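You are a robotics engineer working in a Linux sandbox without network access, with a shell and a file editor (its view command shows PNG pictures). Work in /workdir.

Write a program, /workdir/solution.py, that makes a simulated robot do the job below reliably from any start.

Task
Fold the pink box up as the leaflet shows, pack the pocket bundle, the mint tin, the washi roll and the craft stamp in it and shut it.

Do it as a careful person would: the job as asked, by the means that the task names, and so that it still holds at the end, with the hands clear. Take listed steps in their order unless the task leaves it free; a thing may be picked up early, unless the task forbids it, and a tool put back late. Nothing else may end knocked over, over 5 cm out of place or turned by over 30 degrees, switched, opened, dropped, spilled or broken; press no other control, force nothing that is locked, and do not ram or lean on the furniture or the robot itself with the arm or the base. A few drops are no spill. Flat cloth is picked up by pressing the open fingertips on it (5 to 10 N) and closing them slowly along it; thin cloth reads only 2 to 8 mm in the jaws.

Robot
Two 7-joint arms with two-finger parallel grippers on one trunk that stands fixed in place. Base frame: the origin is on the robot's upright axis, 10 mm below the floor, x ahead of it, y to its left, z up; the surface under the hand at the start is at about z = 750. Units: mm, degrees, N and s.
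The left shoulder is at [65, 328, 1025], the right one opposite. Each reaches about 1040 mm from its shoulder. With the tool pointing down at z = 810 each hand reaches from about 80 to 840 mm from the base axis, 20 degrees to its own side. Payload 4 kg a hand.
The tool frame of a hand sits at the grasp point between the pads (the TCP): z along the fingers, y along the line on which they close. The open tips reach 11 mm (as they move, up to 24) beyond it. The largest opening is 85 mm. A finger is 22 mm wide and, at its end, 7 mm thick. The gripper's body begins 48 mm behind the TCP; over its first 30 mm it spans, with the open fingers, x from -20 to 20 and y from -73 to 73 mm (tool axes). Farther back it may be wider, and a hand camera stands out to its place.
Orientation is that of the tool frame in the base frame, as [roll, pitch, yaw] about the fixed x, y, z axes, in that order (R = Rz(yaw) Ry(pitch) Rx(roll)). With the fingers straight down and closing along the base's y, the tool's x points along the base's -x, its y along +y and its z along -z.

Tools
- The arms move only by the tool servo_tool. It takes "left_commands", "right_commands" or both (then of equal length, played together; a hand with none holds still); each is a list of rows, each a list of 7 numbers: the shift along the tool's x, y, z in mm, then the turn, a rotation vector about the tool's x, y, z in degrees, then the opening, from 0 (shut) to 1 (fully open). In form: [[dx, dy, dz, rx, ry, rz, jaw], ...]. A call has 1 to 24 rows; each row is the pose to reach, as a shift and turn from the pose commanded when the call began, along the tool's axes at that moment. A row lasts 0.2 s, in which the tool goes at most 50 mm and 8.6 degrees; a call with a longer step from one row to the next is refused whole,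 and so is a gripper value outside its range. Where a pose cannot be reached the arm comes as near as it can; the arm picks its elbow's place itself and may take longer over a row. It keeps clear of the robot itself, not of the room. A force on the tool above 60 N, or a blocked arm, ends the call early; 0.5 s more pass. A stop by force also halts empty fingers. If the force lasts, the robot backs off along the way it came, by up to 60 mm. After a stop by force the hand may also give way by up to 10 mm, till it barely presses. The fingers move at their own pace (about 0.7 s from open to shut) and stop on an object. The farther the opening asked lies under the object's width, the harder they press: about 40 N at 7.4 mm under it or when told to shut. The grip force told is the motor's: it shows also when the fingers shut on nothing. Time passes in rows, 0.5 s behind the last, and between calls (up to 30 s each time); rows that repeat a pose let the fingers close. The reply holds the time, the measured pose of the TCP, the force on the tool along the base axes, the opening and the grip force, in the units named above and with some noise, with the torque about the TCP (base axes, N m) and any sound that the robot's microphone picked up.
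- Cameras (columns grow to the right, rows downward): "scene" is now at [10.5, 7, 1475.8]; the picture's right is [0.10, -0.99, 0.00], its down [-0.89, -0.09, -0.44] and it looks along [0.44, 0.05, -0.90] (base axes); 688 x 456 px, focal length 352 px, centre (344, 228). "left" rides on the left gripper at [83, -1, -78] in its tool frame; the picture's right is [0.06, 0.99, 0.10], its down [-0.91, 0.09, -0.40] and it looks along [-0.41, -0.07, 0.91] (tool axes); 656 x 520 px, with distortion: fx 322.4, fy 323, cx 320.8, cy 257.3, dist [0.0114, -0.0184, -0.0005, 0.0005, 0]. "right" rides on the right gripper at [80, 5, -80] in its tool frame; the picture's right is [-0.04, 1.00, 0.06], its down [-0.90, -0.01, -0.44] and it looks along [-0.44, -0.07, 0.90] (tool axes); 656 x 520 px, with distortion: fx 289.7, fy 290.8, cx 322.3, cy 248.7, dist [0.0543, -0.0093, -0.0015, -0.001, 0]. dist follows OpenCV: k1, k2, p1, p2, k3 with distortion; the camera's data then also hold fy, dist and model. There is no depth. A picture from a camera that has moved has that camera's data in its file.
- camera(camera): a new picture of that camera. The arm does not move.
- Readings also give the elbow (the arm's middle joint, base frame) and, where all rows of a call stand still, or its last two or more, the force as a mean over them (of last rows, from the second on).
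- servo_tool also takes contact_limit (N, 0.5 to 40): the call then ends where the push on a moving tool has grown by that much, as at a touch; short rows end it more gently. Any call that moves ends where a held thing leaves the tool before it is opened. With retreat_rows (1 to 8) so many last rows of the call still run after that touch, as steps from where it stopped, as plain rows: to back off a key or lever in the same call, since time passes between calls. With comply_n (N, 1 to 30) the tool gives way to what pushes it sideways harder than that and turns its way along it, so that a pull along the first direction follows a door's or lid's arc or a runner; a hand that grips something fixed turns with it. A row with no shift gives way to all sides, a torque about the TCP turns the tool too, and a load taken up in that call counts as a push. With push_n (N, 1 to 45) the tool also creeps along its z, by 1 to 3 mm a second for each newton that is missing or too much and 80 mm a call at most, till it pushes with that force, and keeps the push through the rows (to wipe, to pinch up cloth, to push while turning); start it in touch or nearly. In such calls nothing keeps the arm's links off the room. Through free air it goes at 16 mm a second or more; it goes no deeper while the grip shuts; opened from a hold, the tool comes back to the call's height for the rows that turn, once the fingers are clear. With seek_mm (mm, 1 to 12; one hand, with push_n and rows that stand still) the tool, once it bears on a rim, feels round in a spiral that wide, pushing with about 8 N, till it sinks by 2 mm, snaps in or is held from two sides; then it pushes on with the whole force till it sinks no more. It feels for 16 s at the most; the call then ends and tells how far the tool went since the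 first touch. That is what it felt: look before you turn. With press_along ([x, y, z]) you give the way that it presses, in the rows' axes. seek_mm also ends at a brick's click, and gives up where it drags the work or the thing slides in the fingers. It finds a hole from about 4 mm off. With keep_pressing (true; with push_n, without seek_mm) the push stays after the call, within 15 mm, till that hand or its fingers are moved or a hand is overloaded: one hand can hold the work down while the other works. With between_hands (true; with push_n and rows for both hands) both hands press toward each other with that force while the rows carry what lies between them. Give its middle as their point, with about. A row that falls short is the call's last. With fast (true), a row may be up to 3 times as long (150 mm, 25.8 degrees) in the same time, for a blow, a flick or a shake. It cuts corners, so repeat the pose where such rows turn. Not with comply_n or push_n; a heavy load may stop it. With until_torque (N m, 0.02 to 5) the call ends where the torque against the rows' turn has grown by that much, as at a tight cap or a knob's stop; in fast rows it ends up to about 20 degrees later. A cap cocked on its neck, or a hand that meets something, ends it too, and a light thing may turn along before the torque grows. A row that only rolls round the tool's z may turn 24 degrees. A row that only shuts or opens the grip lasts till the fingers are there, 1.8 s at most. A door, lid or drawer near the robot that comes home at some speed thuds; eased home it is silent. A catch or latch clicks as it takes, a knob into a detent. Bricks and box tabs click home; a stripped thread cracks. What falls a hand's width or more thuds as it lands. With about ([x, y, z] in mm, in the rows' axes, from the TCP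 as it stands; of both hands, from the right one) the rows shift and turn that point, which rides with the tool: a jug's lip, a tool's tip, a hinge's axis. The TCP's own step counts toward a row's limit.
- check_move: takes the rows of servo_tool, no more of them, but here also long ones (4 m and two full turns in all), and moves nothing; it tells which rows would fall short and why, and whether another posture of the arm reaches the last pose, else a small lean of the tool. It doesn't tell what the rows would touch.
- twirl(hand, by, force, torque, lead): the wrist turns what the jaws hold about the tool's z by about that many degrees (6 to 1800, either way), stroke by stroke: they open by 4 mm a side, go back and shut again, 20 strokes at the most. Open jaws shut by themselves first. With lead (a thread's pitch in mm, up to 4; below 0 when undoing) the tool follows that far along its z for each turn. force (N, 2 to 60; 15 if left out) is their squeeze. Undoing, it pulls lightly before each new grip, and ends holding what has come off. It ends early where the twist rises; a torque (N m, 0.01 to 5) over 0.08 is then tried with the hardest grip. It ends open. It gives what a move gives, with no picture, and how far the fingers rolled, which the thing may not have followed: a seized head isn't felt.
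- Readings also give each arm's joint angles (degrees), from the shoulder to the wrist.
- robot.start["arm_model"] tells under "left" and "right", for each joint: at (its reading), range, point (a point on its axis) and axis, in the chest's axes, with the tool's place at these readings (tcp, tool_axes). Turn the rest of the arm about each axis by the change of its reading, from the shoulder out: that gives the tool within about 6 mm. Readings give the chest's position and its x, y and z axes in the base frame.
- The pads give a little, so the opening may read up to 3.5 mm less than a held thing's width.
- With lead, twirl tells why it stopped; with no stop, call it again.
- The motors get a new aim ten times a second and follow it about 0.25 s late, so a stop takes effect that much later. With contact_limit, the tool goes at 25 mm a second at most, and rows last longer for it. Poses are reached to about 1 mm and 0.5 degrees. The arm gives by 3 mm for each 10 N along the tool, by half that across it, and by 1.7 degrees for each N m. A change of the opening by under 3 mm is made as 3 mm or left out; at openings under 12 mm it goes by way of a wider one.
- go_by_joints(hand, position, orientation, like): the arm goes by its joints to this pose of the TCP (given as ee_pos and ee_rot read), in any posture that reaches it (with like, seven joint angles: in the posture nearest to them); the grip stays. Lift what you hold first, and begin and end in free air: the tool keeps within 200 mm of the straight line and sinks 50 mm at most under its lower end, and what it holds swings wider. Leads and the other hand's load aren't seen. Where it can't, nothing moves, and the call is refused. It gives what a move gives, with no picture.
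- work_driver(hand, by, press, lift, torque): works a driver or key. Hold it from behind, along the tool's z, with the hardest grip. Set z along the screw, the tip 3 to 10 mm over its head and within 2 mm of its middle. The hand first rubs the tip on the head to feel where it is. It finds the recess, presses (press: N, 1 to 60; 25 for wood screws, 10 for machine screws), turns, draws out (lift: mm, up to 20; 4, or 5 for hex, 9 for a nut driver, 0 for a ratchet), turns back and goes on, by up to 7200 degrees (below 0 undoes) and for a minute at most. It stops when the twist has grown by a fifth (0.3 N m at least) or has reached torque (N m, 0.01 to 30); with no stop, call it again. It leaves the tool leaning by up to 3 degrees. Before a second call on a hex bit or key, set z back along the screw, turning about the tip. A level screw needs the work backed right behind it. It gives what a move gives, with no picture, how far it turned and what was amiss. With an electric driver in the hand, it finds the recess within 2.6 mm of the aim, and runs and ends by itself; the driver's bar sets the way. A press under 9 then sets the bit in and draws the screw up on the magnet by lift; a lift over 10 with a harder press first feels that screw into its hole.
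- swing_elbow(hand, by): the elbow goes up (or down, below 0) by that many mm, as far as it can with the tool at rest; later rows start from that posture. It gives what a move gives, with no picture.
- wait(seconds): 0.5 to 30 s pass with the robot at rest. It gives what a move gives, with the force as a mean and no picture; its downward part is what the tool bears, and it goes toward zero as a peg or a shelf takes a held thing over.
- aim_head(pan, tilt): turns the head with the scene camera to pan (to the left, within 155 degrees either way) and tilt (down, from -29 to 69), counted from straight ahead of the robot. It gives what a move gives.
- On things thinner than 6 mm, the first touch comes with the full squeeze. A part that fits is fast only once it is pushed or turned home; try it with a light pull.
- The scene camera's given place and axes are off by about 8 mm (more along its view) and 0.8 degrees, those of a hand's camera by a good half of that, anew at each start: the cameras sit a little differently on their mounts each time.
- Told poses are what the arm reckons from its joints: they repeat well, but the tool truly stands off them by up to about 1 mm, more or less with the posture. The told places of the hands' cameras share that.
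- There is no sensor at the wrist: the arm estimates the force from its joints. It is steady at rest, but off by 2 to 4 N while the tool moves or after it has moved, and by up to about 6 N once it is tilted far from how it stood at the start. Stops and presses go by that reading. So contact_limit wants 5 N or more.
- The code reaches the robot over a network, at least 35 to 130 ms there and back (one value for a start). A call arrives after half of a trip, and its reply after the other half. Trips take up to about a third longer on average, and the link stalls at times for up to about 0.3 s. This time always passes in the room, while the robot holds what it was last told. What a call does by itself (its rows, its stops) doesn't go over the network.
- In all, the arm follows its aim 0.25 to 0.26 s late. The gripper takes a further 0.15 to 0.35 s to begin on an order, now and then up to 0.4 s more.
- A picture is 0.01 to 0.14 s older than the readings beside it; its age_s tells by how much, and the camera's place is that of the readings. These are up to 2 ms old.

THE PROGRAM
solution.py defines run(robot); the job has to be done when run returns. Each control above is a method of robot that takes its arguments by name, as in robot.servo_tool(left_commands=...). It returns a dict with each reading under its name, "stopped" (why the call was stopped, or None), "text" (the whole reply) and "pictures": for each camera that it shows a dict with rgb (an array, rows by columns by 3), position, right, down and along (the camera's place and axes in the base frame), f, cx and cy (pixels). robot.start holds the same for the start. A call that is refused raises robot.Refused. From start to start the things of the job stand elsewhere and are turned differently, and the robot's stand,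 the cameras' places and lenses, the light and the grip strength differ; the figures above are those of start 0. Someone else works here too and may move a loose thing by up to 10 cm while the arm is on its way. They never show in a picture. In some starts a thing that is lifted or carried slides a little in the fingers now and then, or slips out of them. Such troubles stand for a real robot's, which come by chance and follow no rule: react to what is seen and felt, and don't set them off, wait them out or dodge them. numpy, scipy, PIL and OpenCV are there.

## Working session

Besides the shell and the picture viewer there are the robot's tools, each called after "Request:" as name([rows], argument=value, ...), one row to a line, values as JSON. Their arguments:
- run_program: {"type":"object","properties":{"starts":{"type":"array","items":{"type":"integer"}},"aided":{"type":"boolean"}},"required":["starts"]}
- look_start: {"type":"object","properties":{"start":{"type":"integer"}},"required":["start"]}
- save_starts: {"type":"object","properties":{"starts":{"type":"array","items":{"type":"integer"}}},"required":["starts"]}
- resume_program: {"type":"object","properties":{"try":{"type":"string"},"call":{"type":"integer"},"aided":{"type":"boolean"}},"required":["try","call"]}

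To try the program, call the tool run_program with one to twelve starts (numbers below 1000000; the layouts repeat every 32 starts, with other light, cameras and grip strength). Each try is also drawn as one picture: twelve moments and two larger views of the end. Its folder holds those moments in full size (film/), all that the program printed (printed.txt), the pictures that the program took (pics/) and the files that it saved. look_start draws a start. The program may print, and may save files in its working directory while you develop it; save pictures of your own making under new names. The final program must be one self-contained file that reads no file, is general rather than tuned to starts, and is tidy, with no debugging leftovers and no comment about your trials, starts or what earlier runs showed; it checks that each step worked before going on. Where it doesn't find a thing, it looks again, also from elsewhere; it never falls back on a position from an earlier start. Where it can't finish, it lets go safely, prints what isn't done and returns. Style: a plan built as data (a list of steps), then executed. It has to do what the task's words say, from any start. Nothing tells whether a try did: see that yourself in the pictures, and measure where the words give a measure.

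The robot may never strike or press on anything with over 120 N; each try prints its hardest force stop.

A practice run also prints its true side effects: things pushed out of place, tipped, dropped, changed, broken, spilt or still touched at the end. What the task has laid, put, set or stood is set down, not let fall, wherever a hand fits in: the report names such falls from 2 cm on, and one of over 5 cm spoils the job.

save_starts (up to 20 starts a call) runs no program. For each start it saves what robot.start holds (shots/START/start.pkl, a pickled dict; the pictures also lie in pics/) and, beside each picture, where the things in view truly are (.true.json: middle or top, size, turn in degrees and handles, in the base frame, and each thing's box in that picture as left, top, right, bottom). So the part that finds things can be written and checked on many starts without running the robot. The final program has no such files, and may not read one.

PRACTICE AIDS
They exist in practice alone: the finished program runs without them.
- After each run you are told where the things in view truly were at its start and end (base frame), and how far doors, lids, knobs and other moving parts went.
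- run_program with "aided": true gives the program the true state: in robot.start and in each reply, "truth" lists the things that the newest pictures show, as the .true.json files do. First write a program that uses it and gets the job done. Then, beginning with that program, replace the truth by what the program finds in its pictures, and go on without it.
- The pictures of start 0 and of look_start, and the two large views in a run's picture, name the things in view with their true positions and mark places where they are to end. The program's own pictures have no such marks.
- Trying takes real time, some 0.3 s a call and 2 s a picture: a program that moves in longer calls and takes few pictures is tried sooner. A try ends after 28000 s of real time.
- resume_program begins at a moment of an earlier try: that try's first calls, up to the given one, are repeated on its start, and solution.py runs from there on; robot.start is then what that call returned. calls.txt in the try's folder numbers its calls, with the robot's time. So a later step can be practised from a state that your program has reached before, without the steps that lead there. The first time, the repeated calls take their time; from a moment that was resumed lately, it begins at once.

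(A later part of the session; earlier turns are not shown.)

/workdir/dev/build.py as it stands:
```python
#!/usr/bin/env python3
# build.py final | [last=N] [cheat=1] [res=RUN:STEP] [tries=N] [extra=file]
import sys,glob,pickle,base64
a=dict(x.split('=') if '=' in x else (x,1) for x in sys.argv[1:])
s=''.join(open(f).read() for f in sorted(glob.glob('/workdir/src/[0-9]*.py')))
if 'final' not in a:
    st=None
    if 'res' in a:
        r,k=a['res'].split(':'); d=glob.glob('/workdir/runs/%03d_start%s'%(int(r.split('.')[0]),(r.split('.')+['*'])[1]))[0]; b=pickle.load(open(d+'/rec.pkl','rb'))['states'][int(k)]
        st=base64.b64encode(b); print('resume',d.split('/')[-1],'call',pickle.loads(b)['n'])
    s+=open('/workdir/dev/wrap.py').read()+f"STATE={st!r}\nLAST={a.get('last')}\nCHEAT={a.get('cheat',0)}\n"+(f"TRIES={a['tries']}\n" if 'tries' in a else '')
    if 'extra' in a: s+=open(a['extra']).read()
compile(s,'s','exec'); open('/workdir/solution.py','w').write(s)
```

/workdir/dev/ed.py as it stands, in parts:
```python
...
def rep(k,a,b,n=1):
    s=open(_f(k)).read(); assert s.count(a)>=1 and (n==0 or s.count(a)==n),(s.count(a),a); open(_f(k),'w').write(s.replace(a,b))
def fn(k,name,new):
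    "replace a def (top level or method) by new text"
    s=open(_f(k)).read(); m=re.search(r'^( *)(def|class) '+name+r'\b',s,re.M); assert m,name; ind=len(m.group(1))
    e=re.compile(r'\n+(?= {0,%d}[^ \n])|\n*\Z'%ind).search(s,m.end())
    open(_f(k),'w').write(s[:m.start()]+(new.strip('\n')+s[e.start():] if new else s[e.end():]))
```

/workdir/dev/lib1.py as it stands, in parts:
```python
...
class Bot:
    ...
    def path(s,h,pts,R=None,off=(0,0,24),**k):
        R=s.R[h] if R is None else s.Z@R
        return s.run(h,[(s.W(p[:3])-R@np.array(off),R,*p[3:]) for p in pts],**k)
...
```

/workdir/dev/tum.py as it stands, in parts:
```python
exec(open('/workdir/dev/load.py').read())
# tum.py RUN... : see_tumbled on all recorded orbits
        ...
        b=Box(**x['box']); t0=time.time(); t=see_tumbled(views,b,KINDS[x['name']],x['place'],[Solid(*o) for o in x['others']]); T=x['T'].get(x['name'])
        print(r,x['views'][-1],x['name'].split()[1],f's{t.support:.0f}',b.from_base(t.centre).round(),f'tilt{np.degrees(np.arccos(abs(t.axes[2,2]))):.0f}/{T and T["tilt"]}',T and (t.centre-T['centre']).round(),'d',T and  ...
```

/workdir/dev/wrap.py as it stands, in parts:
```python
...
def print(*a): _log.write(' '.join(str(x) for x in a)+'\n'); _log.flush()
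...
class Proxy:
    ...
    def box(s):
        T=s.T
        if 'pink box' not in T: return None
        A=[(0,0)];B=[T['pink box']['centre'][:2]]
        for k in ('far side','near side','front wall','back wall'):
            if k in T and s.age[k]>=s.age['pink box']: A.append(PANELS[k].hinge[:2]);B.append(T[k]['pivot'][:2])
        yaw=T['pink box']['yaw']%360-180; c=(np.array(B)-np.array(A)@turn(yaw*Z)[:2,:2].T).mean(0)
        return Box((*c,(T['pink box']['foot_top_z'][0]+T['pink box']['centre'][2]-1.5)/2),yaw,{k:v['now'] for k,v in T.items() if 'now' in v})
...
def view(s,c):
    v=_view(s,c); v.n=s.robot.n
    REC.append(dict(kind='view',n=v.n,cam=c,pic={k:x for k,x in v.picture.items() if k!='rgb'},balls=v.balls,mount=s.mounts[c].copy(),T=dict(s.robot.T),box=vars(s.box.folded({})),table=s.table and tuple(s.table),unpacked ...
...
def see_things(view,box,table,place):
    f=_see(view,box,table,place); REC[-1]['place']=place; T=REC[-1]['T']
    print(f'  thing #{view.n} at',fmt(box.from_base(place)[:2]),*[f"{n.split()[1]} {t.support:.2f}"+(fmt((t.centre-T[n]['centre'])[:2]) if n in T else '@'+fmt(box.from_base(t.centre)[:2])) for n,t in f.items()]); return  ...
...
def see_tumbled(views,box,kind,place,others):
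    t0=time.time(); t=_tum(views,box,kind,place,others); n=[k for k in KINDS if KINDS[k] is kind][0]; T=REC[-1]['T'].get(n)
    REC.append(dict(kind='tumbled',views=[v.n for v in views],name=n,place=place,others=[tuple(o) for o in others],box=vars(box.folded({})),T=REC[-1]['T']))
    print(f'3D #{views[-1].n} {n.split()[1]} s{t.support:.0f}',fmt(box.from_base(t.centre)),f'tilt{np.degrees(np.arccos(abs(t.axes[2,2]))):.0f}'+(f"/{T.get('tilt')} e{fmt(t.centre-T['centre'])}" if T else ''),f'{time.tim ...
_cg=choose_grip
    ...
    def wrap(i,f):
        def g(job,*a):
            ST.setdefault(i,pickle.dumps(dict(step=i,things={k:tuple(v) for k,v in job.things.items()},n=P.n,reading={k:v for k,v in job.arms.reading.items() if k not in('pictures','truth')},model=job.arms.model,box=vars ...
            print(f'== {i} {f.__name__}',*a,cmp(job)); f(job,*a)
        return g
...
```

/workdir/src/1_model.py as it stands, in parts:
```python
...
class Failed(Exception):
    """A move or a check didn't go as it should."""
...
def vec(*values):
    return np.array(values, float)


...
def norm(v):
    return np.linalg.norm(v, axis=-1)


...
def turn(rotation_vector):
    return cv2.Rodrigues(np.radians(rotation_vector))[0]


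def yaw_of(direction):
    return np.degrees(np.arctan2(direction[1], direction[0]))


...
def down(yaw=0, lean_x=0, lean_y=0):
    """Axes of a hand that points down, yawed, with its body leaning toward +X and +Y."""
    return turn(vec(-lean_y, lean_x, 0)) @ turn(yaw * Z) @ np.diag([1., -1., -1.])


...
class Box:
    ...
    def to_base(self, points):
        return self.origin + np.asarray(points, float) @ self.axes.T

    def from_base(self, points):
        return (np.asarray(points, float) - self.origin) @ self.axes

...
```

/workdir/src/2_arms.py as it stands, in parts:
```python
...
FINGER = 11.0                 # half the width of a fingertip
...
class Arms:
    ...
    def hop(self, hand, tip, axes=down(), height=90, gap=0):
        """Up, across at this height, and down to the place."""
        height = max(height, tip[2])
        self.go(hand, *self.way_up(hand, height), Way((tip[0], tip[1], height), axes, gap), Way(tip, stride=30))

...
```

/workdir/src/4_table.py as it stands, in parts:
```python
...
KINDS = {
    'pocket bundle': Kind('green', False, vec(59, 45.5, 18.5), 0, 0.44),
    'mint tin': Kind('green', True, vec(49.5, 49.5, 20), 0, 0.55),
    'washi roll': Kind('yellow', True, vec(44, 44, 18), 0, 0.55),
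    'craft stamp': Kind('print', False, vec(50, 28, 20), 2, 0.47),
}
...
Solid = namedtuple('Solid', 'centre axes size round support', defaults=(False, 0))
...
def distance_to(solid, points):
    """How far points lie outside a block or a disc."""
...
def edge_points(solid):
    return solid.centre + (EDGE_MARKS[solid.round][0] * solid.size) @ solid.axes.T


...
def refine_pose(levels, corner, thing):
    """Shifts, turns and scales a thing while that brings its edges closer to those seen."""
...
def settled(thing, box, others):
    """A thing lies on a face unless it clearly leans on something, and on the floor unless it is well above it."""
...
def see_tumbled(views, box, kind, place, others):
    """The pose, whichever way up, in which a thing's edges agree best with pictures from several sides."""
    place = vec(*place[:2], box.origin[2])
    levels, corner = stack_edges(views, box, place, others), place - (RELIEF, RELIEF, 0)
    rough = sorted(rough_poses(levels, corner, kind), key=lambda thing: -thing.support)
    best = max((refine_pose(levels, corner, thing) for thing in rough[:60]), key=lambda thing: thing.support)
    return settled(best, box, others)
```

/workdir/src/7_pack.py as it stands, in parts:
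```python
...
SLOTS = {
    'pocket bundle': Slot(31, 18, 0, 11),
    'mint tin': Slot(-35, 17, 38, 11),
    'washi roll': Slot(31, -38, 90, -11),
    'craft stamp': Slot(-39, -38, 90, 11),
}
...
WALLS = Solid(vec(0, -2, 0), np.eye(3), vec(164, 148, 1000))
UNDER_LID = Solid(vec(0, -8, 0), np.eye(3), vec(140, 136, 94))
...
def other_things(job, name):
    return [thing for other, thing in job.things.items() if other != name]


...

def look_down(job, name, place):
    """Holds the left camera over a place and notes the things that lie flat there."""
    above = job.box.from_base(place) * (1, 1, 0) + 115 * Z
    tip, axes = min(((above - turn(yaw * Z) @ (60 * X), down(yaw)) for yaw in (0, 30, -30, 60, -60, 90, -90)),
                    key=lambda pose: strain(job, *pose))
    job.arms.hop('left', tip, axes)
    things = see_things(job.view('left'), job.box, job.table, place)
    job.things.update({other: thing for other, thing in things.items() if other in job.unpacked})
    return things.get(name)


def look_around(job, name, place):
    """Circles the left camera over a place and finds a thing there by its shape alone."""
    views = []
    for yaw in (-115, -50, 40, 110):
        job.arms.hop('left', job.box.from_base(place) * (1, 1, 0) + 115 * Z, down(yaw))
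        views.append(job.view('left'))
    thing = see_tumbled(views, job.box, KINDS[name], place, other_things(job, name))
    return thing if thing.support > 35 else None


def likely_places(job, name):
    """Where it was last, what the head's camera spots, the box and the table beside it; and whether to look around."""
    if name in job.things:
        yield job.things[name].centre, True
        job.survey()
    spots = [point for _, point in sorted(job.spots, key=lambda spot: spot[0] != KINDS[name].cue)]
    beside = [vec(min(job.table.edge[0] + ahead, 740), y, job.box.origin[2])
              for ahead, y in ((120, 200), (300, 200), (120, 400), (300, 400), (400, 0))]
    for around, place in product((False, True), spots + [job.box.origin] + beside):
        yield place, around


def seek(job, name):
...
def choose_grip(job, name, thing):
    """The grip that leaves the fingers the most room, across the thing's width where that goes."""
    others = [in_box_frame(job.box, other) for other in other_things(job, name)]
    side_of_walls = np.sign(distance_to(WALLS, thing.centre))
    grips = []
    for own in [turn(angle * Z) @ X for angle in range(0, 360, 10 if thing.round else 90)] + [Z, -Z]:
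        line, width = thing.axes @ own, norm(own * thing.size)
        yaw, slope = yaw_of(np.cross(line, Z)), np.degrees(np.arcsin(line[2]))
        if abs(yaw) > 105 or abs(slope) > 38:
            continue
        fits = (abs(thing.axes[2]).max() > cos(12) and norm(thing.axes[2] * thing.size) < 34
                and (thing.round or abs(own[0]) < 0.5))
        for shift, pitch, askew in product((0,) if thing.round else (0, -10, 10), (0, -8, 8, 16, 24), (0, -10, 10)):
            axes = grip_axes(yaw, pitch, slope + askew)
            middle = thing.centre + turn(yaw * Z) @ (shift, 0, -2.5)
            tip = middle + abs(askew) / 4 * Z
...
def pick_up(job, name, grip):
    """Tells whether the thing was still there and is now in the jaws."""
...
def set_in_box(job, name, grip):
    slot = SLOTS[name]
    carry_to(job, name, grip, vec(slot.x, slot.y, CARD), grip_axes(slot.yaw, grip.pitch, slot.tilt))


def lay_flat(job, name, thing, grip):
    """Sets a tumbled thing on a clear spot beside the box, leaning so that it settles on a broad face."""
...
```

```bash
cd /workdir && cat > /tmp/e7.py <<'E'
import sys; sys.path.insert(0,'/workdir/dev')
from ed import *
rep(4,'''    best = max((refine_pose(levels, corner, thing) for thing in rough[:60]), key=lambda thing: thing.support)
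    return settled(best, box, others)
''','''    found = [settled(refine_pose(levels, corner, thing), box, others) for thing in rough[:60]]
    found = [thing for thing in found
             if thing.support > 32 and all(distance_to(other, thing.centre) > 3 for other in others)]
    return max(found, key=lambda thing: thing.support, default=None)
''')
rep(4,'''agree best with pictures from several sides."""''','''agree with pictures from several sides, if there is one."""''')
rep(4,"The pose, whichever way up, in which a thing's edges","The pose, any way up, in which a thing's edges")
fn(7,'strain','''
def room_before_leaflet(job, point):
    return norm((job.table.behind - point)[:, :2]).min(initial=np.inf)


def strain(job, tip, axes):
    """How far a pose of the left hand lies out of easy reach or too near the leaflet."""
    stretch = norm(job.arms.stretch('left', tip, axes))
    room = min(room_before_leaflet(job, job.box.to_base(tip + axes @ (ahead, 0, -100))) for ahead in (0, 83))
    return max(0, stretch - 705, 285 - stretch) + 2 * max(0, 50 - room)
''')
fn(7,'look_down','''
def look_down(job, name, place):
    """Holds the left camera over a place and notes the things that lie flat there."""
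    above = job.box.from_base(place) * (1, 1, 0) + 115 * Z
    tip, axes = min(((above - turn(yaw * Z) @ (60 * X), down(yaw)) for yaw in (0, 30, -30, 60, -60, 90, -90)),
                    key=lambda pose: strain(job, *pose))
    job.arms.hop('left', tip, axes)
    things = see_things(job.view('left'), job.box, job.table, place)
    job.things.update({other: thing for other, thing in things.items()
                       if other in job.unpacked or distance_to(WALLS, job.box.from_base(thing.centre)) < 0})
    return things.get(name)
''')
fn(7,'look_around','''
def look_around(job, name, place):
    """Circles the left camera over a place and finds a thing there by its shape alone."""
    above, views = job.box.from_base(place) * (1, 1, 0) + 115 * Z, []
    for axes in map(down, (-115, -50, 40, 105)):
        if strain(job, above, axes) < 30:
            job.arms.hop('left', above, axes)
            views.append(job.view('left'))
    return see_tumbled(views, job.box, KINDS[name], place, other_things(job, name)) if len(views) > 1 else None
''')
rep(7,'''              for ahead, y in ((120, 200), (300, 200), (120, 400), (300, 400), (400, 0))]
''','''              for ahead, y in ((120, 200), (300, 200), (120, 400), (300, 400), (340, 0))]
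    beside = [place for place in beside if room_before_leaflet(job, place) > 150]
''')
rep(7,"np.degrees(np.arcsin(line[2]))","yaw_of((norm(line[:2]), line[2]))")
fn(7,'pack','''
def in_the_way(thing, name):
    """Whether a thing lies in another's slot, or where the fingers go that bring that one."""
    slot, kind = SLOTS[name], KINDS[name]
    return any(distance_to(Solid(vec(slot.x, slot.y, 0), turn(slot.yaw * Z), *shape), edge_points(thing)).min() < 0
               for shape in ((kind.size + (8, 8, 200), kind.round), (vec(2 * FINGER + 4, kind.size[1] + 34, 200),)))


def pack(job, name):
    """Moves a thing till it is seen in the box, out of the way of the lid and of the things still to come."""
    to_come = [other for other in job.unpacked if other != name]
    for attempt in range(8):
        thing = seek(job, name)
        in_slot = norm(thing.centre[:2] - SLOTS[name][:2]) < 8 + 2 * attempt and thing.centre[2] < 19
        leaves_room = in_slot or not any(in_the_way(thing, other) for other in to_come)
        if leaves_room and distance_to(UNDER_LID, edge_points(thing)).max() < 0:
            job.unpacked, job.may_have_tumbled = to_come, False
            return
        grip = choose_grip(job, name, thing)
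        if not pick_up(job, name, grip):
            continue
        if grip.fits:
            set_in_box(job, name, grip)
        else:
            lay_flat(job, name, thing, grip)
    raise Failed(f"the {name} isn't in its place")
''')
rep('dev/wrap.py','''    print(f'3D #{views[-1].n} {n.split()[1]} s{t''','''    if t is None: print(f'3D #{views[-1].n} {n.split()[1]} none'); return t
    print(f'3D #{views[-1].n} {n.split()[1]} s{t''')
rep('dev/wrap.py',"np.arccos(abs(t.axes[2,2]))","np.arccos(min(1,abs(t.axes[2,2])))")
rep('dev/tum.py',"np.arccos(abs(t.axes[2,2]))","np.arccos(min(1,abs(t.axes[2,2])))")
rep('dev/tum.py',"        print(r,x['views']","        if t is None: print(r,x['views'][-1],x['name'],'none'); continue\n        print(r,x['views']")
E
python3 /tmp/e7.py; tail -5 src/7_pack.py; head -3 src/8_plan.py; dev/L 66.0 24 24 | grep -v NOTE | cut -c1-140 | head -36
```

```text
            set_in_box(job, name, grip)
        else:
            lay_flat(job, name, thing, grip)
    raise Failed(f"the {name} isn't in its place")

# ---------------------------------------------------------------- the plan

PLAN = [
== 24 shut_lid #391 t=723 [404,16,749]5.5 s0.98 e[-0.2,0.6,-0.3,-1.5] 
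    .392 r[-20.4,-300.0,168.0] F[-1,0,-2] 
    .393 l[-0.3,99.9,96.8] F[-0,1,-1] 
  look #396 t=730 [405,14,749]6.6 s0.90 e[0.5,-1.1,-0.3,-0.4] back wall=38/43 lid=8/0 far wing=98/90
    .397 l[-0.6,87.8,38.9] F[-1,-0,0] box[-0.6,-0.6,0.4] bundle[24,52,27]0/tilt90
    .398 r[-3.8,-226.0,47.9] F[-2,-3,-3] 
    .399 r[-1.1,-65.0,140.6] F[-2,-3,-2] bw=90 l=10 box[-6.2,-0.6,-3.6] bundle[22,51,27]-3/tilt90
    .400 r[-0.7,-48.2,60.6] F[-2,-3,-1] g76.0/1 l=60 
    .401 l[-0.1,102.2,110.3] F[-1,-1,-0] box[-6.2,2.2,-2.6] bundle[21,54,27]-3/tilt90
    .402 l[-0.3,58.8,106.4] F[0,5,3] r[-1.0,-49.2,60.2] F[-3,-7,0] g76.3/3 bw=84 f=110 l=67 
    .403 l[-1.2,69.5,59.4] F[-1,-1,1] r[0.3,-40.2,57.2] F[-2,-3,9] g77.5/6 bw=90 f=119 l=74 
    .404 l[-0.2,105.4,84.8] F[0,-1,1] 
    .405 r[0.2,-38.4,59.6] F[-1,-3,3] g76.3/2 f=95 box[-6.4,4.9,-1.6] bundle[21,58,27]-1/tilt89
    .406 l[0.1,104.9,85.3] F[-0,-1,-0] r[1.0,-39.5,48.5] F[-0,1,6] g78.7/5 bw=86 f=89 l=78 box[-6.2,6.8,-1.6]
    .407 l[0.8,70.9,68.9] F[-1,7,0] f=108 box[-6.3,1.0,-0.6] bundle[20,47,28]-2/tilt106
    .408 l[-0.4,72.1,51.9] F[-1,8,16] f=102 l=86 box[-7.0,-1.2,-0.6] bundle[18,19,12]-1/tilt180
    .409 r[1.3,-48.7,51.3] F[0,-1,-1] g75.6/0 f=97 l=84 box[-6.7,-4.5,-0.6] bundle[19,16,12]-1/tilt180
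    .410 l[-0.2,69.7,51.9] F[-0,4,15] r[0.7,-48.3,53.1] F[1,-3,-2] g76.0/1 
    .411 r[-49.9,-149.9,115.2] F[-1,1,-2] l=80 
    .412 
    .414 l[-0.2,150.7,119.7] F[-0,1,1] bw=49 f=74 l=48 box[-6.8,-13.6,-0.6] bundle[19,9,12]-1/tilt180
    .415 
  lid print -0.02 0.01 (14, 16)
shut the lid: the lid doesn't stay shut
    .420 r[-50.2,-150.0,129.8] F[-1,3,-1] 
    .421 l[-0.0,150.2,129.9] F[-1,-0,-0] 
== 24 shut_lid #421 t=798 [405,14,749]6.6 s0.49 e[5.2,14.3,-0.3,0.6] far wing=98/90
    .422 r[-20.3,-300.2,170.0] F[-2,1,-0] 
    .423 l[0.2,101.3,97.0] F[-1,-0,-1] 
  look #426 t=802 [399,-2,749]5.8 s0.98 e[-0.1,-1.5,-0.3,-0.2] back wall=48/49 lid=49/48 far wing=98/90
    .427 l[0.1,88.3,38.1] F[0,-1,-0] box[0.5,-0.2,0.2] bundle[26,22,12]0/tilt180
    .428 r[-3.7,-225.8,49.5] F[-1,-1,-1] 
    .429 r[-0.8,-65.1,142.9] F[-3,-1,-1] bw=58 l=54 
    .430 r[-0.9,-48.9,63.5] F[-1,-2,1] g78.1/0 bw=86 l=64  bundle[26,24,12]0/tilt180
    .431 l[-0.1,102.4,110.5] F[-1,-1,-1] box[0.1,1.5,0.2]
    .432 l[0.0,58.8,105.7] F[-2,4,2] r[-0.9,-49.1,63.6] F[-1,-4,1] g78.1/2 bw=84 l=67 
```

```bash
cd /workdir && python3 dev/build.py extra=dev/exp_drop.py
```

```text
(no output)
```

Request:
run_program(starts=[0,4,7,12,13,14,16,17], aided=true)

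```text
start 0: the program ran to its end; ended at 1684 s after 728 calls; force stops 0; side effects: none; picture: runs/069_start0/film.png
truly, at the start (base frame, mm): pink box middle [475.0, -96.0, 751.0], turned 148.0 degrees; pocket bundle middle [503.0, 318.0, 758.0], turned -71.0 degrees; pink box inside top [474.0, -98.0, 753.0], turned 148.0 degrees; mint tin middle [367.0, 308.0, 760.0], turned 6.0 degrees; washi roll middle [351.0, 201.0, 759.0], turned -7.0 degrees; craft stamp middle [517.0, 243.0, 760.0], turned 109.0 degrees; pink box right side middle [385.0, -40.0, 751.0], turned to -0.0 degrees (shut 90.0, open 0.0); pink box back wall middle [421.0, -182.0, 751.0], turned to -0.0 degrees (shut 90.0, open 0.0); pink box front wall middle [529.0, -11.0, 751.0], turned to -0.0 degrees (shut 90.0, open 0.0); pink box right back ear middle [332.0, -125.0, 751.0], turned to 0.0 degrees (shut 90.0, open 0.0); pink box right front ear middle [440.0, 47.0, 751.0], turned to -0.0 degrees (shut 90.0, open 0.0); pink box wall top middle [544.0, 13.0, 751.0], turned to -0.0 degrees (shut 90.0, open 0.0); pink box left side middle [565.0, -153.0, 751.0], turned to -0.0 degrees (shut 90.0, open 0.0); pink box inner wall middle [558.0, 36.0, 751.0], turned to 0.0 degrees (shut 90.0, open 0.0); pink box left back ear middle [511.0, -238.0, 751.0], turned to 0.0 degrees (shut 90.0, open 0.0); pink box left front ear middle [619.0, -66.0, 751.0], turned to -0.0 degrees (shut 90.0, open 0.0)
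truly, at the end (base frame, mm): pink box middle [398.0, 21.0, 751.0], turned -175.0 degrees; washi roll middle [324.0, 116.0, 759.0], turned -11.0 degrees; pink box wall top middle [392.0, 94.0, 800.0], turned to 90.6 degrees (shut 90.0, open 0.0); pink box front wall middle [391.0, 97.0, 776.0], turned to 89.4 degrees (shut 90.0, open 0.0); pink box lid flap middle [392.0, 86.0, 781.0], turned to 87.3 degrees (shut 90.0, open 0.0); pink box back wall middle [404.0, -57.0, 776.0], turned to 87.4 degrees (shut 90.0, open 0.0); pink box inner wall middle [392.0, 90.0, 776.0], turned to 88.6 degrees (shut 90.0, open 0.0); pink box left back ear middle [458.0, -48.0, 776.0], turned to 89.8 degrees (shut 90.0, open 0.0); pink box lid middle [398.0, 14.0, 801.0], turned to 92.3 degrees (shut 90.0, open 0.0); pink box right lid wing middle [323.0, 11.0, 782.0], turned to 95.6 degrees (shut 90.0, open 0.0); pink box right side middle [316.0, 14.0, 776.0], turned to 89.7 degrees (shut 90.0, open 0.0); pink box left lid wing middle [475.0, 23.0, 782.0], turned to 90.0 degrees (shut 90.0, open 0.0); pink box left side middle [479.0, 27.0, 776.0], turned to 89.7 degrees (shut 90.0, open 0.0); leaflet middle [743.0, -42.0, 882.0], turned -89.0 degrees
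truly, parts that move: pink box right side turns from 90 (shut) to 0 (open) degrees: -0 at the start, -0 to 144.6 on the way, 89.7 at the end; pink box back wall turns from 90 (shut) to 0 (open) degrees: -0 at the start, -0.1 to 90.5 on the way, 87.4 at the end; pink box front wall turns from 90 (shut) to 0 (open) degrees: -0 at the start, -0.1 to 91.9 on the way, 89.4 at the end; pink box right back ear turns from 90 (shut) to 0 (open) degrees: 0 at the start, -23.5 to 158.7 on the way, 89.4 at the end; pink box right front ear turns from 90 (shut) to 0 (open) degrees: -0 at the start, -23.5 to 159 on the way, 89.6 at the end; pink box wall top turns from 90 (shut) to 0 (open) degrees: -0 at the start, -0.1 to 94 on the way, 90.6 at the end; pink box left side turns from 90 (shut) to 0 (open) degrees: -0 at the start, -0 to 143.7 on the way, 89.7 at the end; pink box inner wall turns from 90 (shut) to 0 (open) degrees: 0 at the start, 0 to 122.2 on the way, 88.6 at the end

start 4: the program ran to its end; ended at 1111 s after 543 calls; force stops 0; side effects: none; picture: runs/069_start4/film.png
truly, at the start (base frame, mm): pink box middle [409.0, -300.0, 744.0], turned -175.0 degrees; pocket bundle middle [401.0, 188.0, 752.0], turned 155.0 degrees; pink box inside top [409.0, -302.0, 746.0], turned -175.0 degrees; mint tin middle [502.0, 111.0, 752.0], turned -41.0 degrees; washi roll middle [522.0, 12.0, 752.0], turned -4.0 degrees; craft stamp middle [355.0, 14.0, 753.0], turned 156.0 degrees; pink box left side middle [515.0, -292.0, 744.0], turned to -0.0 degrees (shut 90.0, open 0.0); pink box left front ear middle [506.0, -190.0, 744.0], turned to -0.0 degrees (shut 90.0, open 0.0); pink box front wall middle [401.0, -199.0, 744.0], turned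 to -0.0 degrees (shut 90.0, open 0.0); pink box wall top middle [399.0, -171.0, 744.0], turned to -0.0 degrees (shut 90.0, open 0.0); pink box left back ear middle [522.0, -392.0, 744.0], turned to 0.0 degrees (shut 90.0, open 0.0); pink box back wall middle [417.0, -401.0, 744.0], turned to -0.0 degrees (shut 90.0, open 0.0); pink box inner wall middle [396.0, -144.0, 744.0], turned to 0.0 degrees (shut 90.0, open 0.0); leaflet middle [752.0, -154.0, 875.0], turned -92.0 degrees; pink box right side middle [303.0, -309.0, 744.0], turned to -0.0 degrees (shut 90.0, open 0.0); pink box right front ear middle [295.0, -206.0, 744.0], turned to -0.0 degrees (shut 90.0, open 0.0)
truly, at the end (base frame, mm): pink box middle [418.0, -158.0, 744.0], turned -176.0 degrees; pink box inside top [418.0, -159.0, 746.0], turned -176.0 degrees; pink box wall top middle [412.0, -84.0, 793.0], turned to 90.7 degrees (shut 90.0, open 0.0); pink box front wall middle [412.0, -81.0, 769.0], turned to 89.4 degrees (shut 90.0, open 0.0); pink box lid flap middle [413.0, -93.0, 774.0], turned to 87.5 degrees (shut 90.0, open 0.0); pink box back wall middle [424.0, -235.0, 769.0], turned to 87.4 degrees (shut 90.0, open 0.0); pink box left back ear middle [477.0, -227.0, 769.0], turned to 89.5 degrees (shut 90.0, open 0.0); pink box lid middle [418.0, -165.0, 794.0], turned to 92.1 degrees (shut 90.0, open 0.0); pink box right lid wing middle [343.0, -167.0, 775.0], turned to 96.1 degrees (shut 90.0, open 0.0); pink box right side middle [336.0, -164.0, 769.0], turned to 89.7 degrees (shut 90.0, open 0.0); pink box left lid wing middle [495.0, -156.0, 775.0], turned to 89.7 degrees (shut 90.0, open 0.0); pink box left side middle [499.0, -151.0, 769.0], turned to 89.7 degrees (shut 90.0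, open 0.0); leaflet middle [752.0, -154.0, 875.0], turned -92.0 degrees
truly, parts that move: pink box left side turns from 90 (shut) to 0 (open) degrees: -0 at the start, -0 to 143.7 on the way, 89.7 at the end; pink box left front ear turns from 90 (shut) to 0 (open) degrees: -0 at the start, -21.2 to 157.6 on the way, 89.6 at the end; pink box front wall turns from 90 (shut) to 0 (open) degrees: -0 at the start, -0.1 to 91.4 on the way, 89.4 at the end; pink box wall top turns from 90 (shut) to 0 (open) degrees: -0 at the start, -0.2 to 94 on the way, 90.7 at the end; pink box left back ear turns from 90 (shut) to 0 (open) degrees: 0 at the start, -21.1 to 158.5 on the way, 89.5 at the end; pink box back wall turns from 90 (shut) to 0 (open) degrees: -0 at the start, -0.1 to 90.5 on the way, 87.4 at the end; pink box inner wall turns from 90 (shut) to 0 (open) degrees: 0 at the start, 0 to 127.1 on the way, 88.5 at the end; pink box right side turns from 90 (shut) to 0 (open) degrees: -0 at the start, -0 to 142.8 on the way, 89.7 at the end

start 7: the program ran to its end; ended at 992 s after 491 calls; force stops 0; side effects: craft stamp was let fall 4 cm into its place; picture: runs/069_start7/film.png
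truly, at the start (base frame, mm): pink box middle [679.0, -244.0, 735.0], turned 152.0 degrees; pocket bundle middle [659.0, 268.0, 743.0], turned -162.0 degrees; pink box inside top [678.0, -245.0, 736.0], turned 152.0 degrees; mint tin middle [761.0, 241.0, 743.0], turned 39.0 degrees; washi roll middle [645.0, 106.0, 743.0], turned -40.0 degrees; craft stamp middle [759.0, 142.0, 743.0], turned 66.0 degrees; pink box right back ear middle [538.0, -282.0, 735.0], turned to 0.0 degrees (shut 90.0, open 0.0); pink box right side middle [586.0, -193.0, 735.0], turned to -0.0 degrees (shut 90.0, open 0.0); pink box back wall middle [631.0, -333.0, 735.0], turned to -0.0 degrees (shut 90.0, open 0.0); pink box right lid wing middle [499.0, -374.0, 735.0], turned to 0.0 degrees (shut 90.0, open 0.0); pink box lid middle [585.0, -417.0, 735.0], turned to 0.0 degrees (shut 90.0, open 0.0); pink box right front ear middle [635.0, -103.0, 735.0], turned to -0.0 degrees (shut 90.0, open 0.0); pink box front wall middle [727.0, -155.0, 735.0], turned to -0.0 degrees (shut 90.0, open 0.0); pink box left back ear middle [724.0, -383.0, 735.0], turned to 0.0 degrees (shut 90.0, open 0.0); pink box left side middle [772.0, -295.0, 735.0], turned to -0.0 degrees (shut 90.0, open 0.0); pink box wall top middle [741.0, -130.0, 735.0], turned to -0.0 degrees (shut 90.0, open 0.0)
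truly, at the end (base frame, mm): pink box middle [625.0, -51.0, 735.0], turned 173.0 degrees; pink box inside top [625.0, -53.0, 736.0], turned 173.0 degrees; pink box wall top middle [635.0, 22.0, 784.0], turned to 91.8 degrees (shut 90.0, open 0.0); pink box front wall middle [635.0, 25.0, 759.0], turned to 89.4 degrees (shut 90.0, open 0.0); pink box back wall middle [615.0, -128.0, 759.0], turned to 87.5 degrees (shut 90.0, open 0.0); pink box lid flap middle [634.0, 13.0, 763.0], turned to 86.8 degrees (shut 90.0, open 0.0); pink box inner wall middle [634.0, 18.0, 759.0], turned to 87.4 degrees (shut 90.0, open 0.0); pink box lid middle [624.0, -58.0, 783.0], turned to 92.8 degrees (shut 90.0, open 0.0); pink box right lid wing middle [549.0, -45.0, 765.0], turned to 90.4 degrees (shut 90.0, open 0.0); pink box right side middle [544.0, -41.0, 759.0], turned to 89.7 degrees (shut 90.0, open 0.0); pink box left side middle [706.0, -62.0, 759.0], turned to 89.7 degrees (shut 90.0, open 0.0); leaflet middle [977.0, -160.0, 866.0], turned -113.0 degrees
truly, parts that move: pink box right back ear turns from 90 (shut) to 0 (open) degrees: 0 at the start, -19 to 158.7 on the way, 89.6 at the end; pink box right side turns from 90 (shut) to 0 (open) degrees: -0 at the start, -0 to 142.9 on the way, 89.7 at the end; pink box back wall turns from 90 (shut) to 0 (open) degrees: -0 at the start, -0.3 to 90.6 on the way, 87.5 at the end; pink box right lid wing turns from 90 (shut) to 0 (open) degrees: 0 at the start, 0 to 164.9 on the way, 90.4 at the end; pink box lid turns from 90 (shut) to 0 (open) degrees: 0 at the start, -0.4 to 93 on the way, 92.8 at the end; pink box right front ear turns from 90 (shut) to 0 (open) degrees: -0 at the start, -19 to 161.6 on the way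, 89.6 at the end; pink box front wall turns from 90 (shut) to 0 (open) degrees: -0 at the start, -0.1 to 91.9 on the way, 89.4 at the end; pink box left back ear turns from 90 (shut) to 0 (open) degrees: 0 at the start, -19.4 to 158.7 on the way, 89.4 at the end

start 12: the program ran to its end; ended at 1340 s after 605 calls; force stops 0; side effects: craft stamp was let fall 3 cm into its place; picture: runs/069_start12/film.png
truly, at the start (base frame, mm): pink box middle [476.0, -247.0, 749.0], turned -150.0 degrees; pocket bundle middle [414.0, 144.0, 756.0], turned -71.0 degrees; pink box inside top [477.0, -249.0, 751.0], turned -150.0 degrees; mint tin middle [442.0, 219.0, 757.0], turned -22.0 degrees; washi roll middle [498.0, 168.0, 756.0], turned -12.0 degrees; craft stamp middle [518.0, 54.0, 758.0], turned -157.0 degrees; pink box front wall middle [425.0, -159.0, 749.0], turned to -0.0 degrees (shut 90.0, open 0.0); pink box wall top middle [412.0, -135.0, 749.0], turned to -0.0 degrees (shut 90.0, open 0.0); pink box inner wall middle [398.0, -111.0, 749.0], turned to 0.0 degrees (shut 90.0, open 0.0); pink box right front ear middle [333.0, -211.0, 749.0], turned to -0.0 degrees (shut 90.0, open 0.0); pink box left front ear middle [517.0, -105.0, 749.0], turned to -0.0 degrees (shut 90.0, open 0.0); pink box right side middle [384.0, -300.0, 749.0], turned to -0.0 degrees (shut 90.0, open 0.0); pink box left side middle [568.0, -194.0, 749.0], turned to -0.0 degrees (shut 90.0, open 0.0); pink box back wall middle [526.0, -335.0, 749.0], turned to -0.0 degrees (shut 90.0, open 0.0); pink box right back ear middle [434.0, -387.0, 749.0], turned to 0.0 degrees (shut 90.0, open 0.0); pink box left back ear middle [618.0, -282.0, 749.0],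 turned to 0.0 degrees (shut 90.0, open 0.0)
truly, at the end (base frame, mm): pink box middle [447.0, -111.0, 749.0], turned 178.0 degrees; pink box inside top [447.0, -113.0, 751.0], turned 178.0 degrees; pink box wall top middle [449.0, -38.0, 798.0], turned to 90.6 degrees (shut 90.0, open 0.0); pink box front wall middle [449.0, -35.0, 774.0], turned to 89.4 degrees (shut 90.0, open 0.0); pink box lid flap middle [449.0, -46.0, 778.0], turned to 86.8 degrees (shut 90.0, open 0.0); pink box back wall middle [444.0, -189.0, 774.0], turned to 87.5 degrees (shut 90.0, open 0.0); pink box lid middle [446.0, -118.0, 798.0], turned to 92.8 degrees (shut 90.0, open 0.0); pink box right lid wing middle [371.0, -113.0, 779.0], turned to 94.9 degrees (shut 90.0, open 0.0); pink box right side middle [365.0, -109.0, 774.0], turned to 89.7 degrees (shut 90.0, open 0.0); pink box left lid wing middle [524.0, -118.0, 779.0], turned to 89.6 degrees (shut 90.0, open 0.0); pink box left side middle [528.0, -114.0, 774.0], turned to 89.6 degrees (shut 90.0, open 0.0); leaflet middle [839.0, -161.0, 881.0], turned -105.0 degrees
truly, parts that move: pink box front wall turns from 90 (shut) to 0 (open) degrees: -0 at the start, -0.1 to 91.6 on the way, 89.4 at the end; pink box wall top turns from 90 (shut) to 0 (open) degrees: -0 at the start, -0.1 to 93.9 on the way, 90.6 at the end; pink box inner wall turns from 90 (shut) to 0 (open) degrees: 0 at the start, 0 to 123.6 on the way, 88.6 at the end; pink box right front ear turns from 90 (shut) to 0 (open) degrees: -0 at the start, -22.9 to 158.4 on the way, 89.6 at the end; pink box left front ear turns from 90 (shut) to 0 (open) degrees: -0 at the start, -19.6 to 157.6 on the way, 89.6 at the end; pink box right side turns from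 90 (shut) to 0 (open) degrees: -0 at the start, -0 to 144.4 on the way, 89.7 at the end; pink box left side turns from 90 (shut) to 0 (open) degrees: -0 at the start, -0 to 143.1 on the way, 89.6 at the end; pink box back wall turns from 90 (shut) to 0 (open) degrees: -0 at the start, -0.1 to 90.5 on the way, 87.5 at the end

start 13: the program ran to its end; ended at 1314 s after 619 calls; force stops 0; side effects: none; picture: runs/069_start13/film.png
truly, at the start (base frame, mm): pink box middle [441.0, -158.0, 750.0], turned -180.0 degrees; pocket bundle middle [368.0, 78.0, 758.0], turned -44.0 degrees; pink box inside top [441.0, -159.0, 751.0], turned -180.0 degrees; mint tin middle [460.0, 119.0, 758.0], turned 0.0 degrees; washi roll middle [431.0, 202.0, 757.0], turned 45.0 degrees; craft stamp middle [327.0, 225.0, 758.0], turned 48.0 degrees; pink box front wall middle [441.0, -56.0, 750.0], turned to -0.0 degrees (shut 90.0, open 0.0); pink box wall top middle [441.0, -29.0, 750.0], turned to -0.0 degrees (shut 90.0, open 0.0); pink box left side middle [547.0, -157.0, 750.0], turned to -0.0 degrees (shut 90.0, open 0.0); pink box right side middle [335.0, -158.0, 750.0], turned to -0.0 degrees (shut 90.0, open 0.0); pink box inner wall middle [441.0, -1.0, 750.0], turned to 0.0 degrees (shut 90.0, open 0.0); pink box left front ear middle [547.0, -55.0, 750.0], turned to -0.0 degrees (shut 90.0, open 0.0); pink box right front ear middle [335.0, -56.0, 750.0], turned to -0.0 degrees (shut 90.0, open 0.0); pink box back wall middle [442.0, -259.0, 750.0], turned to -0.0 degrees (shut 90.0, open 0.0); pink box left back ear middle [548.0, -258.0, 750.0], turned to 0.0 degrees (shut 90.0, open 0.0); pink box right back ear middle [336.0, -259.0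, 750.0], turned to 0.0 degrees (shut 90.0, open 0.0)
truly, at the end (base frame, mm): pink box middle [398.0, -66.0, 750.0], turned -176.0 degrees; pink box inside top [398.0, -68.0, 751.0], turned -176.0 degrees; pink box wall top middle [393.0, 7.0, 799.0], turned to 90.7 degrees (shut 90.0, open 0.0); pink box front wall middle [393.0, 10.0, 774.0], turned to 89.4 degrees (shut 90.0, open 0.0); pink box lid flap middle [393.0, -1.0, 779.0], turned to 87.3 degrees (shut 90.0, open 0.0); pink box inner wall middle [393.0, 3.0, 774.0], turned to 88.5 degrees (shut 90.0, open 0.0); pink box back wall middle [404.0, -144.0, 774.0], turned to 87.4 degrees (shut 90.0, open 0.0); pink box left back ear middle [457.0, -136.0, 774.0], turned to 89.9 degrees (shut 90.0, open 0.0); pink box lid middle [399.0, -74.0, 799.0], turned to 92.3 degrees (shut 90.0, open 0.0); pink box right lid wing middle [324.0, -76.0, 780.0], turned to 96.1 degrees (shut 90.0, open 0.0); pink box right side middle [317.0, -72.0, 774.0], turned to 89.7 degrees (shut 90.0, open 0.0); pink box left lid wing middle [475.0, -65.0, 780.0], turned to 89.6 degrees (shut 90.0, open 0.0); pink box left side middle [480.0, -61.0, 774.0], turned to 89.7 degrees (shut 90.0, open 0.0); leaflet middle [722.0, -276.0, 881.0], turned -92.0 degrees
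truly, parts that move: pink box front wall turns from 90 (shut) to 0 (open) degrees: -0 at the start, -0.1 to 92.2 on the way, 89.4 at the end; pink box wall top turns from 90 (shut) to 0 (open) degrees: -0 at the start, -0.1 to 94 on the way, 90.7 at the end; pink box left side turns from 90 (shut) to 0 (open) degrees: -0 at the start, -0 to 144 on the way, 89.7 at the end; pink box right side turns from 90 (shut) to 0 (open) degrees: -0 at the start, -0 to 144.8 on the way, 89.7 at the end; pink box inner wall turns from 90 (shut) to 0 (open) degrees: 0 at the start, 0 to 122 on the way, 88.5 at the end; pink box left front ear turns from 90 (shut) to 0 (open) degrees: -0 at the start, -21.8 to 157.8 on the way, 89.6 at the end; pink box right front ear turns from 90 (shut) to 0 (open) degrees: -0 at the start, -24.3 to 159.3 on the way, 90 at the end; pink box back wall turns from 90 (shut) to 0 (open) degrees: -0 at the start, -0.1 to 90.5 on the way, 87.4 at the end

start 14: the program ran to its end; ended at 1077 s after 515 calls; force stops 0; side effects: swap tin was dropped, not set down; swap tape was dropped, not set down; mint tin was let fall 7 cm into its place; washi roll was let fall 7 cm into its place; picture: runs/069_start14/film.png
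truly, at the start (base frame, mm): pink box middle [423.0, -67.0, 734.0], turned 170.0 degrees; pocket bundle middle [413.0, 183.0, 741.0], turned -91.0 degrees; pink box inside top [423.0, -69.0, 735.0], turned 170.0 degrees; mint tin middle [531.0, 196.0, 743.0], turned -14.0 degrees; washi roll middle [308.0, 288.0, 741.0], turned -22.0 degrees; craft stamp middle [474.0, 309.0, 742.0], turned 87.0 degrees; pink box back wall middle [405.0, -167.0, 734.0], turned to -0.0 degrees (shut 90.0, open 0.0); pink box left side middle [528.0, -86.0, 734.0], turned to -0.0 degrees (shut 90.0, open 0.0); pink box left back ear middle [510.0, -185.0, 734.0], turned to 0.0 degrees (shut 90.0, open 0.0); pink box right side middle [319.0, -48.0, 734.0], turned to -0.0 degrees (shut 90.0, open 0.0); pink box front wall middle [441.0, 33.0, 734.0], turned to -0.0 degrees (shut 90.0, open 0.0); pink box right back ear middle [301.0, -147.0, 734.0], turned to 0.0 degrees (shut 90.0, open 0.0); pink box lid middle [388.0, -261.0, 734.0], turned to 0.0 degrees (shut 90.0, open 0.0); pink box left front ear middle [546.0, 15.0, 734.0], turned to -0.0 degrees (shut 90.0, open 0.0); pink box wall top middle [446.0, 60.0, 734.0], turned to -0.0 degrees (shut 90.0, open 0.0); pink box left lid wing middle [482.0, -281.0, 734.0], turned to 0.0 degrees (shut 90.0, open 0.0)
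truly, at the end (base frame, mm): pink box middle [445.0, 23.0, 734.0], turned -177.0 degrees; pink box inside top [445.0, 22.0, 735.0], turned -177.0 degrees; pink box wall top middle [441.0, 97.0, 783.0], turned to 90.4 degrees (shut 90.0, open 0.0); pink box front wall middle [441.0, 100.0, 758.0], turned to 89.4 degrees (shut 90.0, open 0.0); pink box lid flap middle [442.0, 89.0, 763.0], turned to 87.2 degrees (shut 90.0, open 0.0); pink box inner wall middle [441.0, 93.0, 758.0], turned to 88.7 degrees (shut 90.0, open 0.0); pink box back wall middle [448.0, -54.0, 758.0], turned to 87.4 degrees (shut 90.0, open 0.0); pink box left back ear middle [502.0, -48.0, 758.0], turned to 89.5 degrees (shut 90.0, open 0.0); pink box lid middle [445.0, 16.0, 783.0], turned to 92.4 degrees (shut 90.0, open 0.0); pink box right lid wing middle [369.0, 16.0, 764.0], turned to 95.2 degrees (shut 90.0, open 0.0); pink box right side middle [363.0, 20.0, 758.0], turned to 89.6 degrees (shut 90.0, open 0.0); pink box left lid wing middle [522.0, 23.0, 764.0], turned to 89.7 degrees (shut 90.0, open 0.0); pink box left side middle [526.0, 27.0, 758.0], turned to 89.6 degrees (shut 90.0, open 0.0); leaflet middle [785.0, -165.0, 865.0], turned -78.0 degrees
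truly, parts that move: pink box back wall turns from 90 (shut) to 0 (open) degrees: -0 at the start, -0.1 to 90.5 on the way, 87.4 at the end; pink box left side turns from 90 (shut) to 0 (open) degrees: -0 at the start, -0 to 143.3 on the way, 89.6 at the end; pink box left back ear turns from 90 (shut) to 0 (open) degrees: 0 at the start, -20.1 to 159.3 on the way, 89.5 at the end; pink box right side turns from 90 (shut) to 0 (open) degrees: -0 at the start, -0 to 144.1 on the way, 89.6 at the end; pink box front wall turns from 90 (shut) to 0 (open) degrees: -0 at the start, -0.1 to 92.5 on the way, 89.4 at the end; pink box right back ear turns from 90 (shut) to 0 (open) degrees: 0 at the start, -22.1 to 157.3 on the way, 89.4 at the end; pink box lid turns from 90 (shut) to 0 (open) degrees: 0 at the start, -0.4 to 92.5 on the way, 92.4 at the end; pink box left front ear turns from 90 (shut) to 0 (open) degrees: -0 at the start, -20.1 to 156.6 on the way, 89.6 at the end

start 16: the program ran to its end; ended at 1343 s after 608 calls; force stops 2, the hardest at 63 N; side effects: swap box lid is still touched; picture: runs/069_start16/film.png
truly, at the start (base frame, mm): pink box middle [483.0, -19.0, 746.0], turned 166.0 degrees; pocket bundle middle [404.0, 243.0, 754.0], turned -57.0 degrees; pink box inside top [482.0, -21.0, 748.0], turned 166.0 degrees; mint tin middle [392.0, 358.0, 754.0], turned -21.0 degrees; washi roll middle [533.0, 253.0, 754.0], turned 44.0 degrees; craft stamp middle [527.0, 352.0, 755.0], turned 89.0 degrees; pink box right side middle [380.0, 6.0, 746.0], turned to -0.0 degrees (shut 90.0, open 0.0); pink box right back ear middle [356.0, -92.0, 746.0], turned to 0.0 degrees (shut 90.0, open 0.0); pink box right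 front ear middle [404.0, 105.0, 746.0], turned to -0.0 degrees (shut 90.0, open 0.0); pink box back wall middle [458.0, -118.0, 746.0], turned to -0.0 degrees (shut 90.0, open 0.0); pink box front wall middle [507.0, 79.0, 746.0], turned to -0.0 degrees (shut 90.0, open 0.0); pink box wall top middle [514.0, 106.0, 746.0], turned to -0.0 degrees (shut 90.0, open 0.0); pink box right lid wing middle [342.0, -191.0, 746.0], turned to 0.0 degrees (shut 90.0, open 0.0); pink box inner wall middle [520.0, 133.0, 746.0], turned to 0.0 degrees (shut 90.0, open 0.0); pink box lid middle [436.0, -211.0, 746.0], turned to 0.0 degrees (shut 90.0, open 0.0); pink box left side middle [586.0, -45.0, 746.0], turned to -0.0 degrees (shut 90.0, open 0.0)
truly, at the end (base frame, mm): pink box middle [436.0, 33.0, 746.0], turned -176.0 degrees; pocket bundle middle [467.0, 46.0, 757.0], turned 8.0 degrees; mint tin middle [401.0, 49.0, 757.0], turned -27.0 degrees; washi roll middle [470.0, -3.0, 757.0], turned 46.0 degrees; craft stamp middle [438.0, 85.0, 773.0], turned 87.0 degrees; pink box lid middle [438.0, 0.0, 842.0], turned to 59.3 degrees (shut 90.0, open 0.0); pink box lid flap middle [434.0, 62.0, 873.0], turned to 103.7 degrees (shut 90.0, open 0.0); pink box left lid wing middle [515.0, 19.0, 831.0], turned to 87.8 degrees (shut 90.0, open 0.0); pink box right lid wing middle [360.0, 10.0, 831.0], turned to 89.9 degrees (shut 90.0, open 0.0); pink box wall top middle [431.0, 106.0, 795.0], turned to 93.6 degrees (shut 90.0, open 0.0); pink box back wall middle [441.0, -48.0, 770.0], turned to 78.5 degrees (shut 90.0, open 0.0); pink box front wall middle [431.0, 110.0, 771.0], turned to 89.4 degrees (shut 90.0, open 0.0); pink box inner wall middle [432.0, 102.0, 771.0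], turned to 85.6 degrees (shut 90.0, open 0.0); pink box left back ear middle [495.0, -37.0, 771.0], turned to 88.9 degrees (shut 90.0, open 0.0); pink box right back ear middle [387.0, -44.0, 771.0], turned to 89.0 degrees (shut 90.0, open 0.0); pink box left front ear middle [484.0, 109.0, 771.0], turned to 89.6 degrees (shut 90.0, open 0.0)
truly, parts that move: pink box right side turns from 90 (shut) to 0 (open) degrees: -0 at the start, -0 to 144.5 on the way, 89.7 at the end; pink box right back ear turns from 90 (shut) to 0 (open) degrees: 0 at the start, -23.4 to 159.4 on the way, 89 at the end; pink box right front ear turns from 90 (shut) to 0 (open) degrees: -0 at the start, -23.5 to 161.1 on the way, 89.6 at the end; pink box back wall turns from 90 (shut) to 0 (open) degrees: -0 at the start, -0.1 to 90.6 on the way, 78.5 at the end; pink box front wall turns from 90 (shut) to 0 (open) degrees: -0 at the start, -0.1 to 92 on the way, 89.4 at the end; pink box wall top turns from 90 (shut) to 0 (open) degrees: -0 at the start, -0.2 to 94.9 on the way, 93.6 at the end; pink box right lid wing turns from 90 (shut) to 0 (open) degrees: 0 at the start, 0 to 163.9 on the way, 89.9 at the end; pink box inner wall turns from 90 (shut) to 0 (open) degrees: 0 at the start, 0 to 122.2 on the way, 85.6 at the end

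start 17: the program ran to its end; ended at 1103 s after 544 calls; force stops 0; side effects: none; picture: runs/069_start17/film.png
truly, at the start (base frame, mm): pink box middle [408.0, -230.0, 751.0], turned 175.0 degrees; pocket bundle middle [402.0, 109.0, 759.0], turned -77.0 degrees; pink box inside top [408.0, -232.0, 753.0], turned 175.0 degrees; mint tin middle [328.0, 252.0, 760.0], turned -2.0 degrees; washi roll middle [431.0, 258.0, 759.0], turned -14.0 degrees; craft stamp middle [493.0, 162.0, 760.0], turned -105.0 degrees; leaflet middle [707.0, -197.0, 883.0], turned -88.0 degrees; pink box left front ear middle [523.0, -137.0, 751.0], turned to -0.0 degrees (shut 90.0, open 0.0); pink box left side middle [514.0, -239.0, 751.0], turned to -0.0 degrees (shut 90.0, open 0.0); pink box front wall middle [417.0, -129.0, 751.0], turned to -0.0 degrees (shut 90.0, open 0.0); pink box wall top middle [419.0, -101.0, 751.0], turned to -0.0 degrees (shut 90.0, open 0.0); pink box inner wall middle [421.0, -74.0, 751.0], turned to 0.0 degrees (shut 90.0, open 0.0); pink box left back ear middle [505.0, -339.0, 751.0], turned to 0.0 degrees (shut 90.0, open 0.0); pink box back wall middle [400.0, -331.0, 751.0], turned to -0.0 degrees (shut 90.0, open 0.0); pink box right front ear middle [311.0, -119.0, 751.0], turned to -0.0 degrees (shut 90.0, open 0.0); pink box right side middle [302.0, -221.0, 751.0], turned to -0.0 degrees (shut 90.0, open 0.0)
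truly, at the end (base frame, mm): pink box middle [373.0, -35.0, 751.0], turned -176.0 degrees; pink box inside top [373.0, -37.0, 753.0], turned -176.0 degrees; pink box wall top middle [367.0, 38.0, 800.0], turned to 90.7 degrees (shut 90.0, open 0.0); pink box front wall middle [367.0, 41.0, 776.0], turned to 89.4 degrees (shut 90.0, open 0.0); pink box lid flap middle [368.0, 30.0, 779.0], turned to 86.7 degrees (shut 90.0, open 0.0); pink box inner wall middle [368.0, 34.0, 776.0], turned to 88.5 degrees (shut 90.0, open 0.0); pink box back wall middle [379.0, -113.0, 776.0], turned to 87.5 degrees (shut 90.0, open 0.0); pink box left back ear middle [433.0, -105.0, 776.0], turned to 89.5 degrees (shut 90.0, open 0.0); pink box lid middle [374.0, -43.0, 800.0], turned to 92.9 degrees (shut 90.0, open 0.0); pink box right lid wing middle [298.0, -45.0, 781.0], turned to 95.2 degrees (shut 90.0, open 0.0); pink box right side middle [292.0, -42.0, 776.0], turned to 89.7 degrees (shut 90.0, open 0.0); pink box left lid wing middle [450.0, -34.0, 781.0], turned to 89.7 degrees (shut 90.0, open 0.0); pink box left side middle [454.0, -29.0, 776.0], turned to 89.7 degrees (shut 90.0, open 0.0); leaflet middle [707.0, -197.0, 883.0], turned -88.0 degrees
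truly, parts that move: pink box left front ear turns from 90 (shut) to 0 (open) degrees: -0 at the start, -24.9 to 158.6 on the way, 89.6 at the end; pink box left side turns from 90 (shut) to 0 (open) degrees: -0 at the start, -0 to 145.1 on the way, 89.7 at the end; pink box front wall turns from 90 (shut) to 0 (open) degrees: -0 at the start, -0.1 to 92.9 on the way, 89.4 at the end; pink box wall top turns from 90 (shut) to 0 (open) degrees: -0 at the start, -0.1 to 94 on the way, 90.7 at the end; pink box inner wall turns from 90 (shut) to 0 (open) degrees: 0 at the start, 0 to 122.4 on the way, 88.5 at the end; pink box left back ear turns from 90 (shut) to 0 (open) degrees: 0 at the start, -24.9 to 158.2 on the way, 89.5 at the end; pink box back wall turns from 90 (shut) to 0 (open) degrees: -0 at the start, -0.1 to 90.5 on the way, 87.5 at the end; pink box right front ear turns from 90 (shut) to 0 (open) degrees: -0 at the start, -21.7 to 159.3 on the way, 89.6 at the end
```

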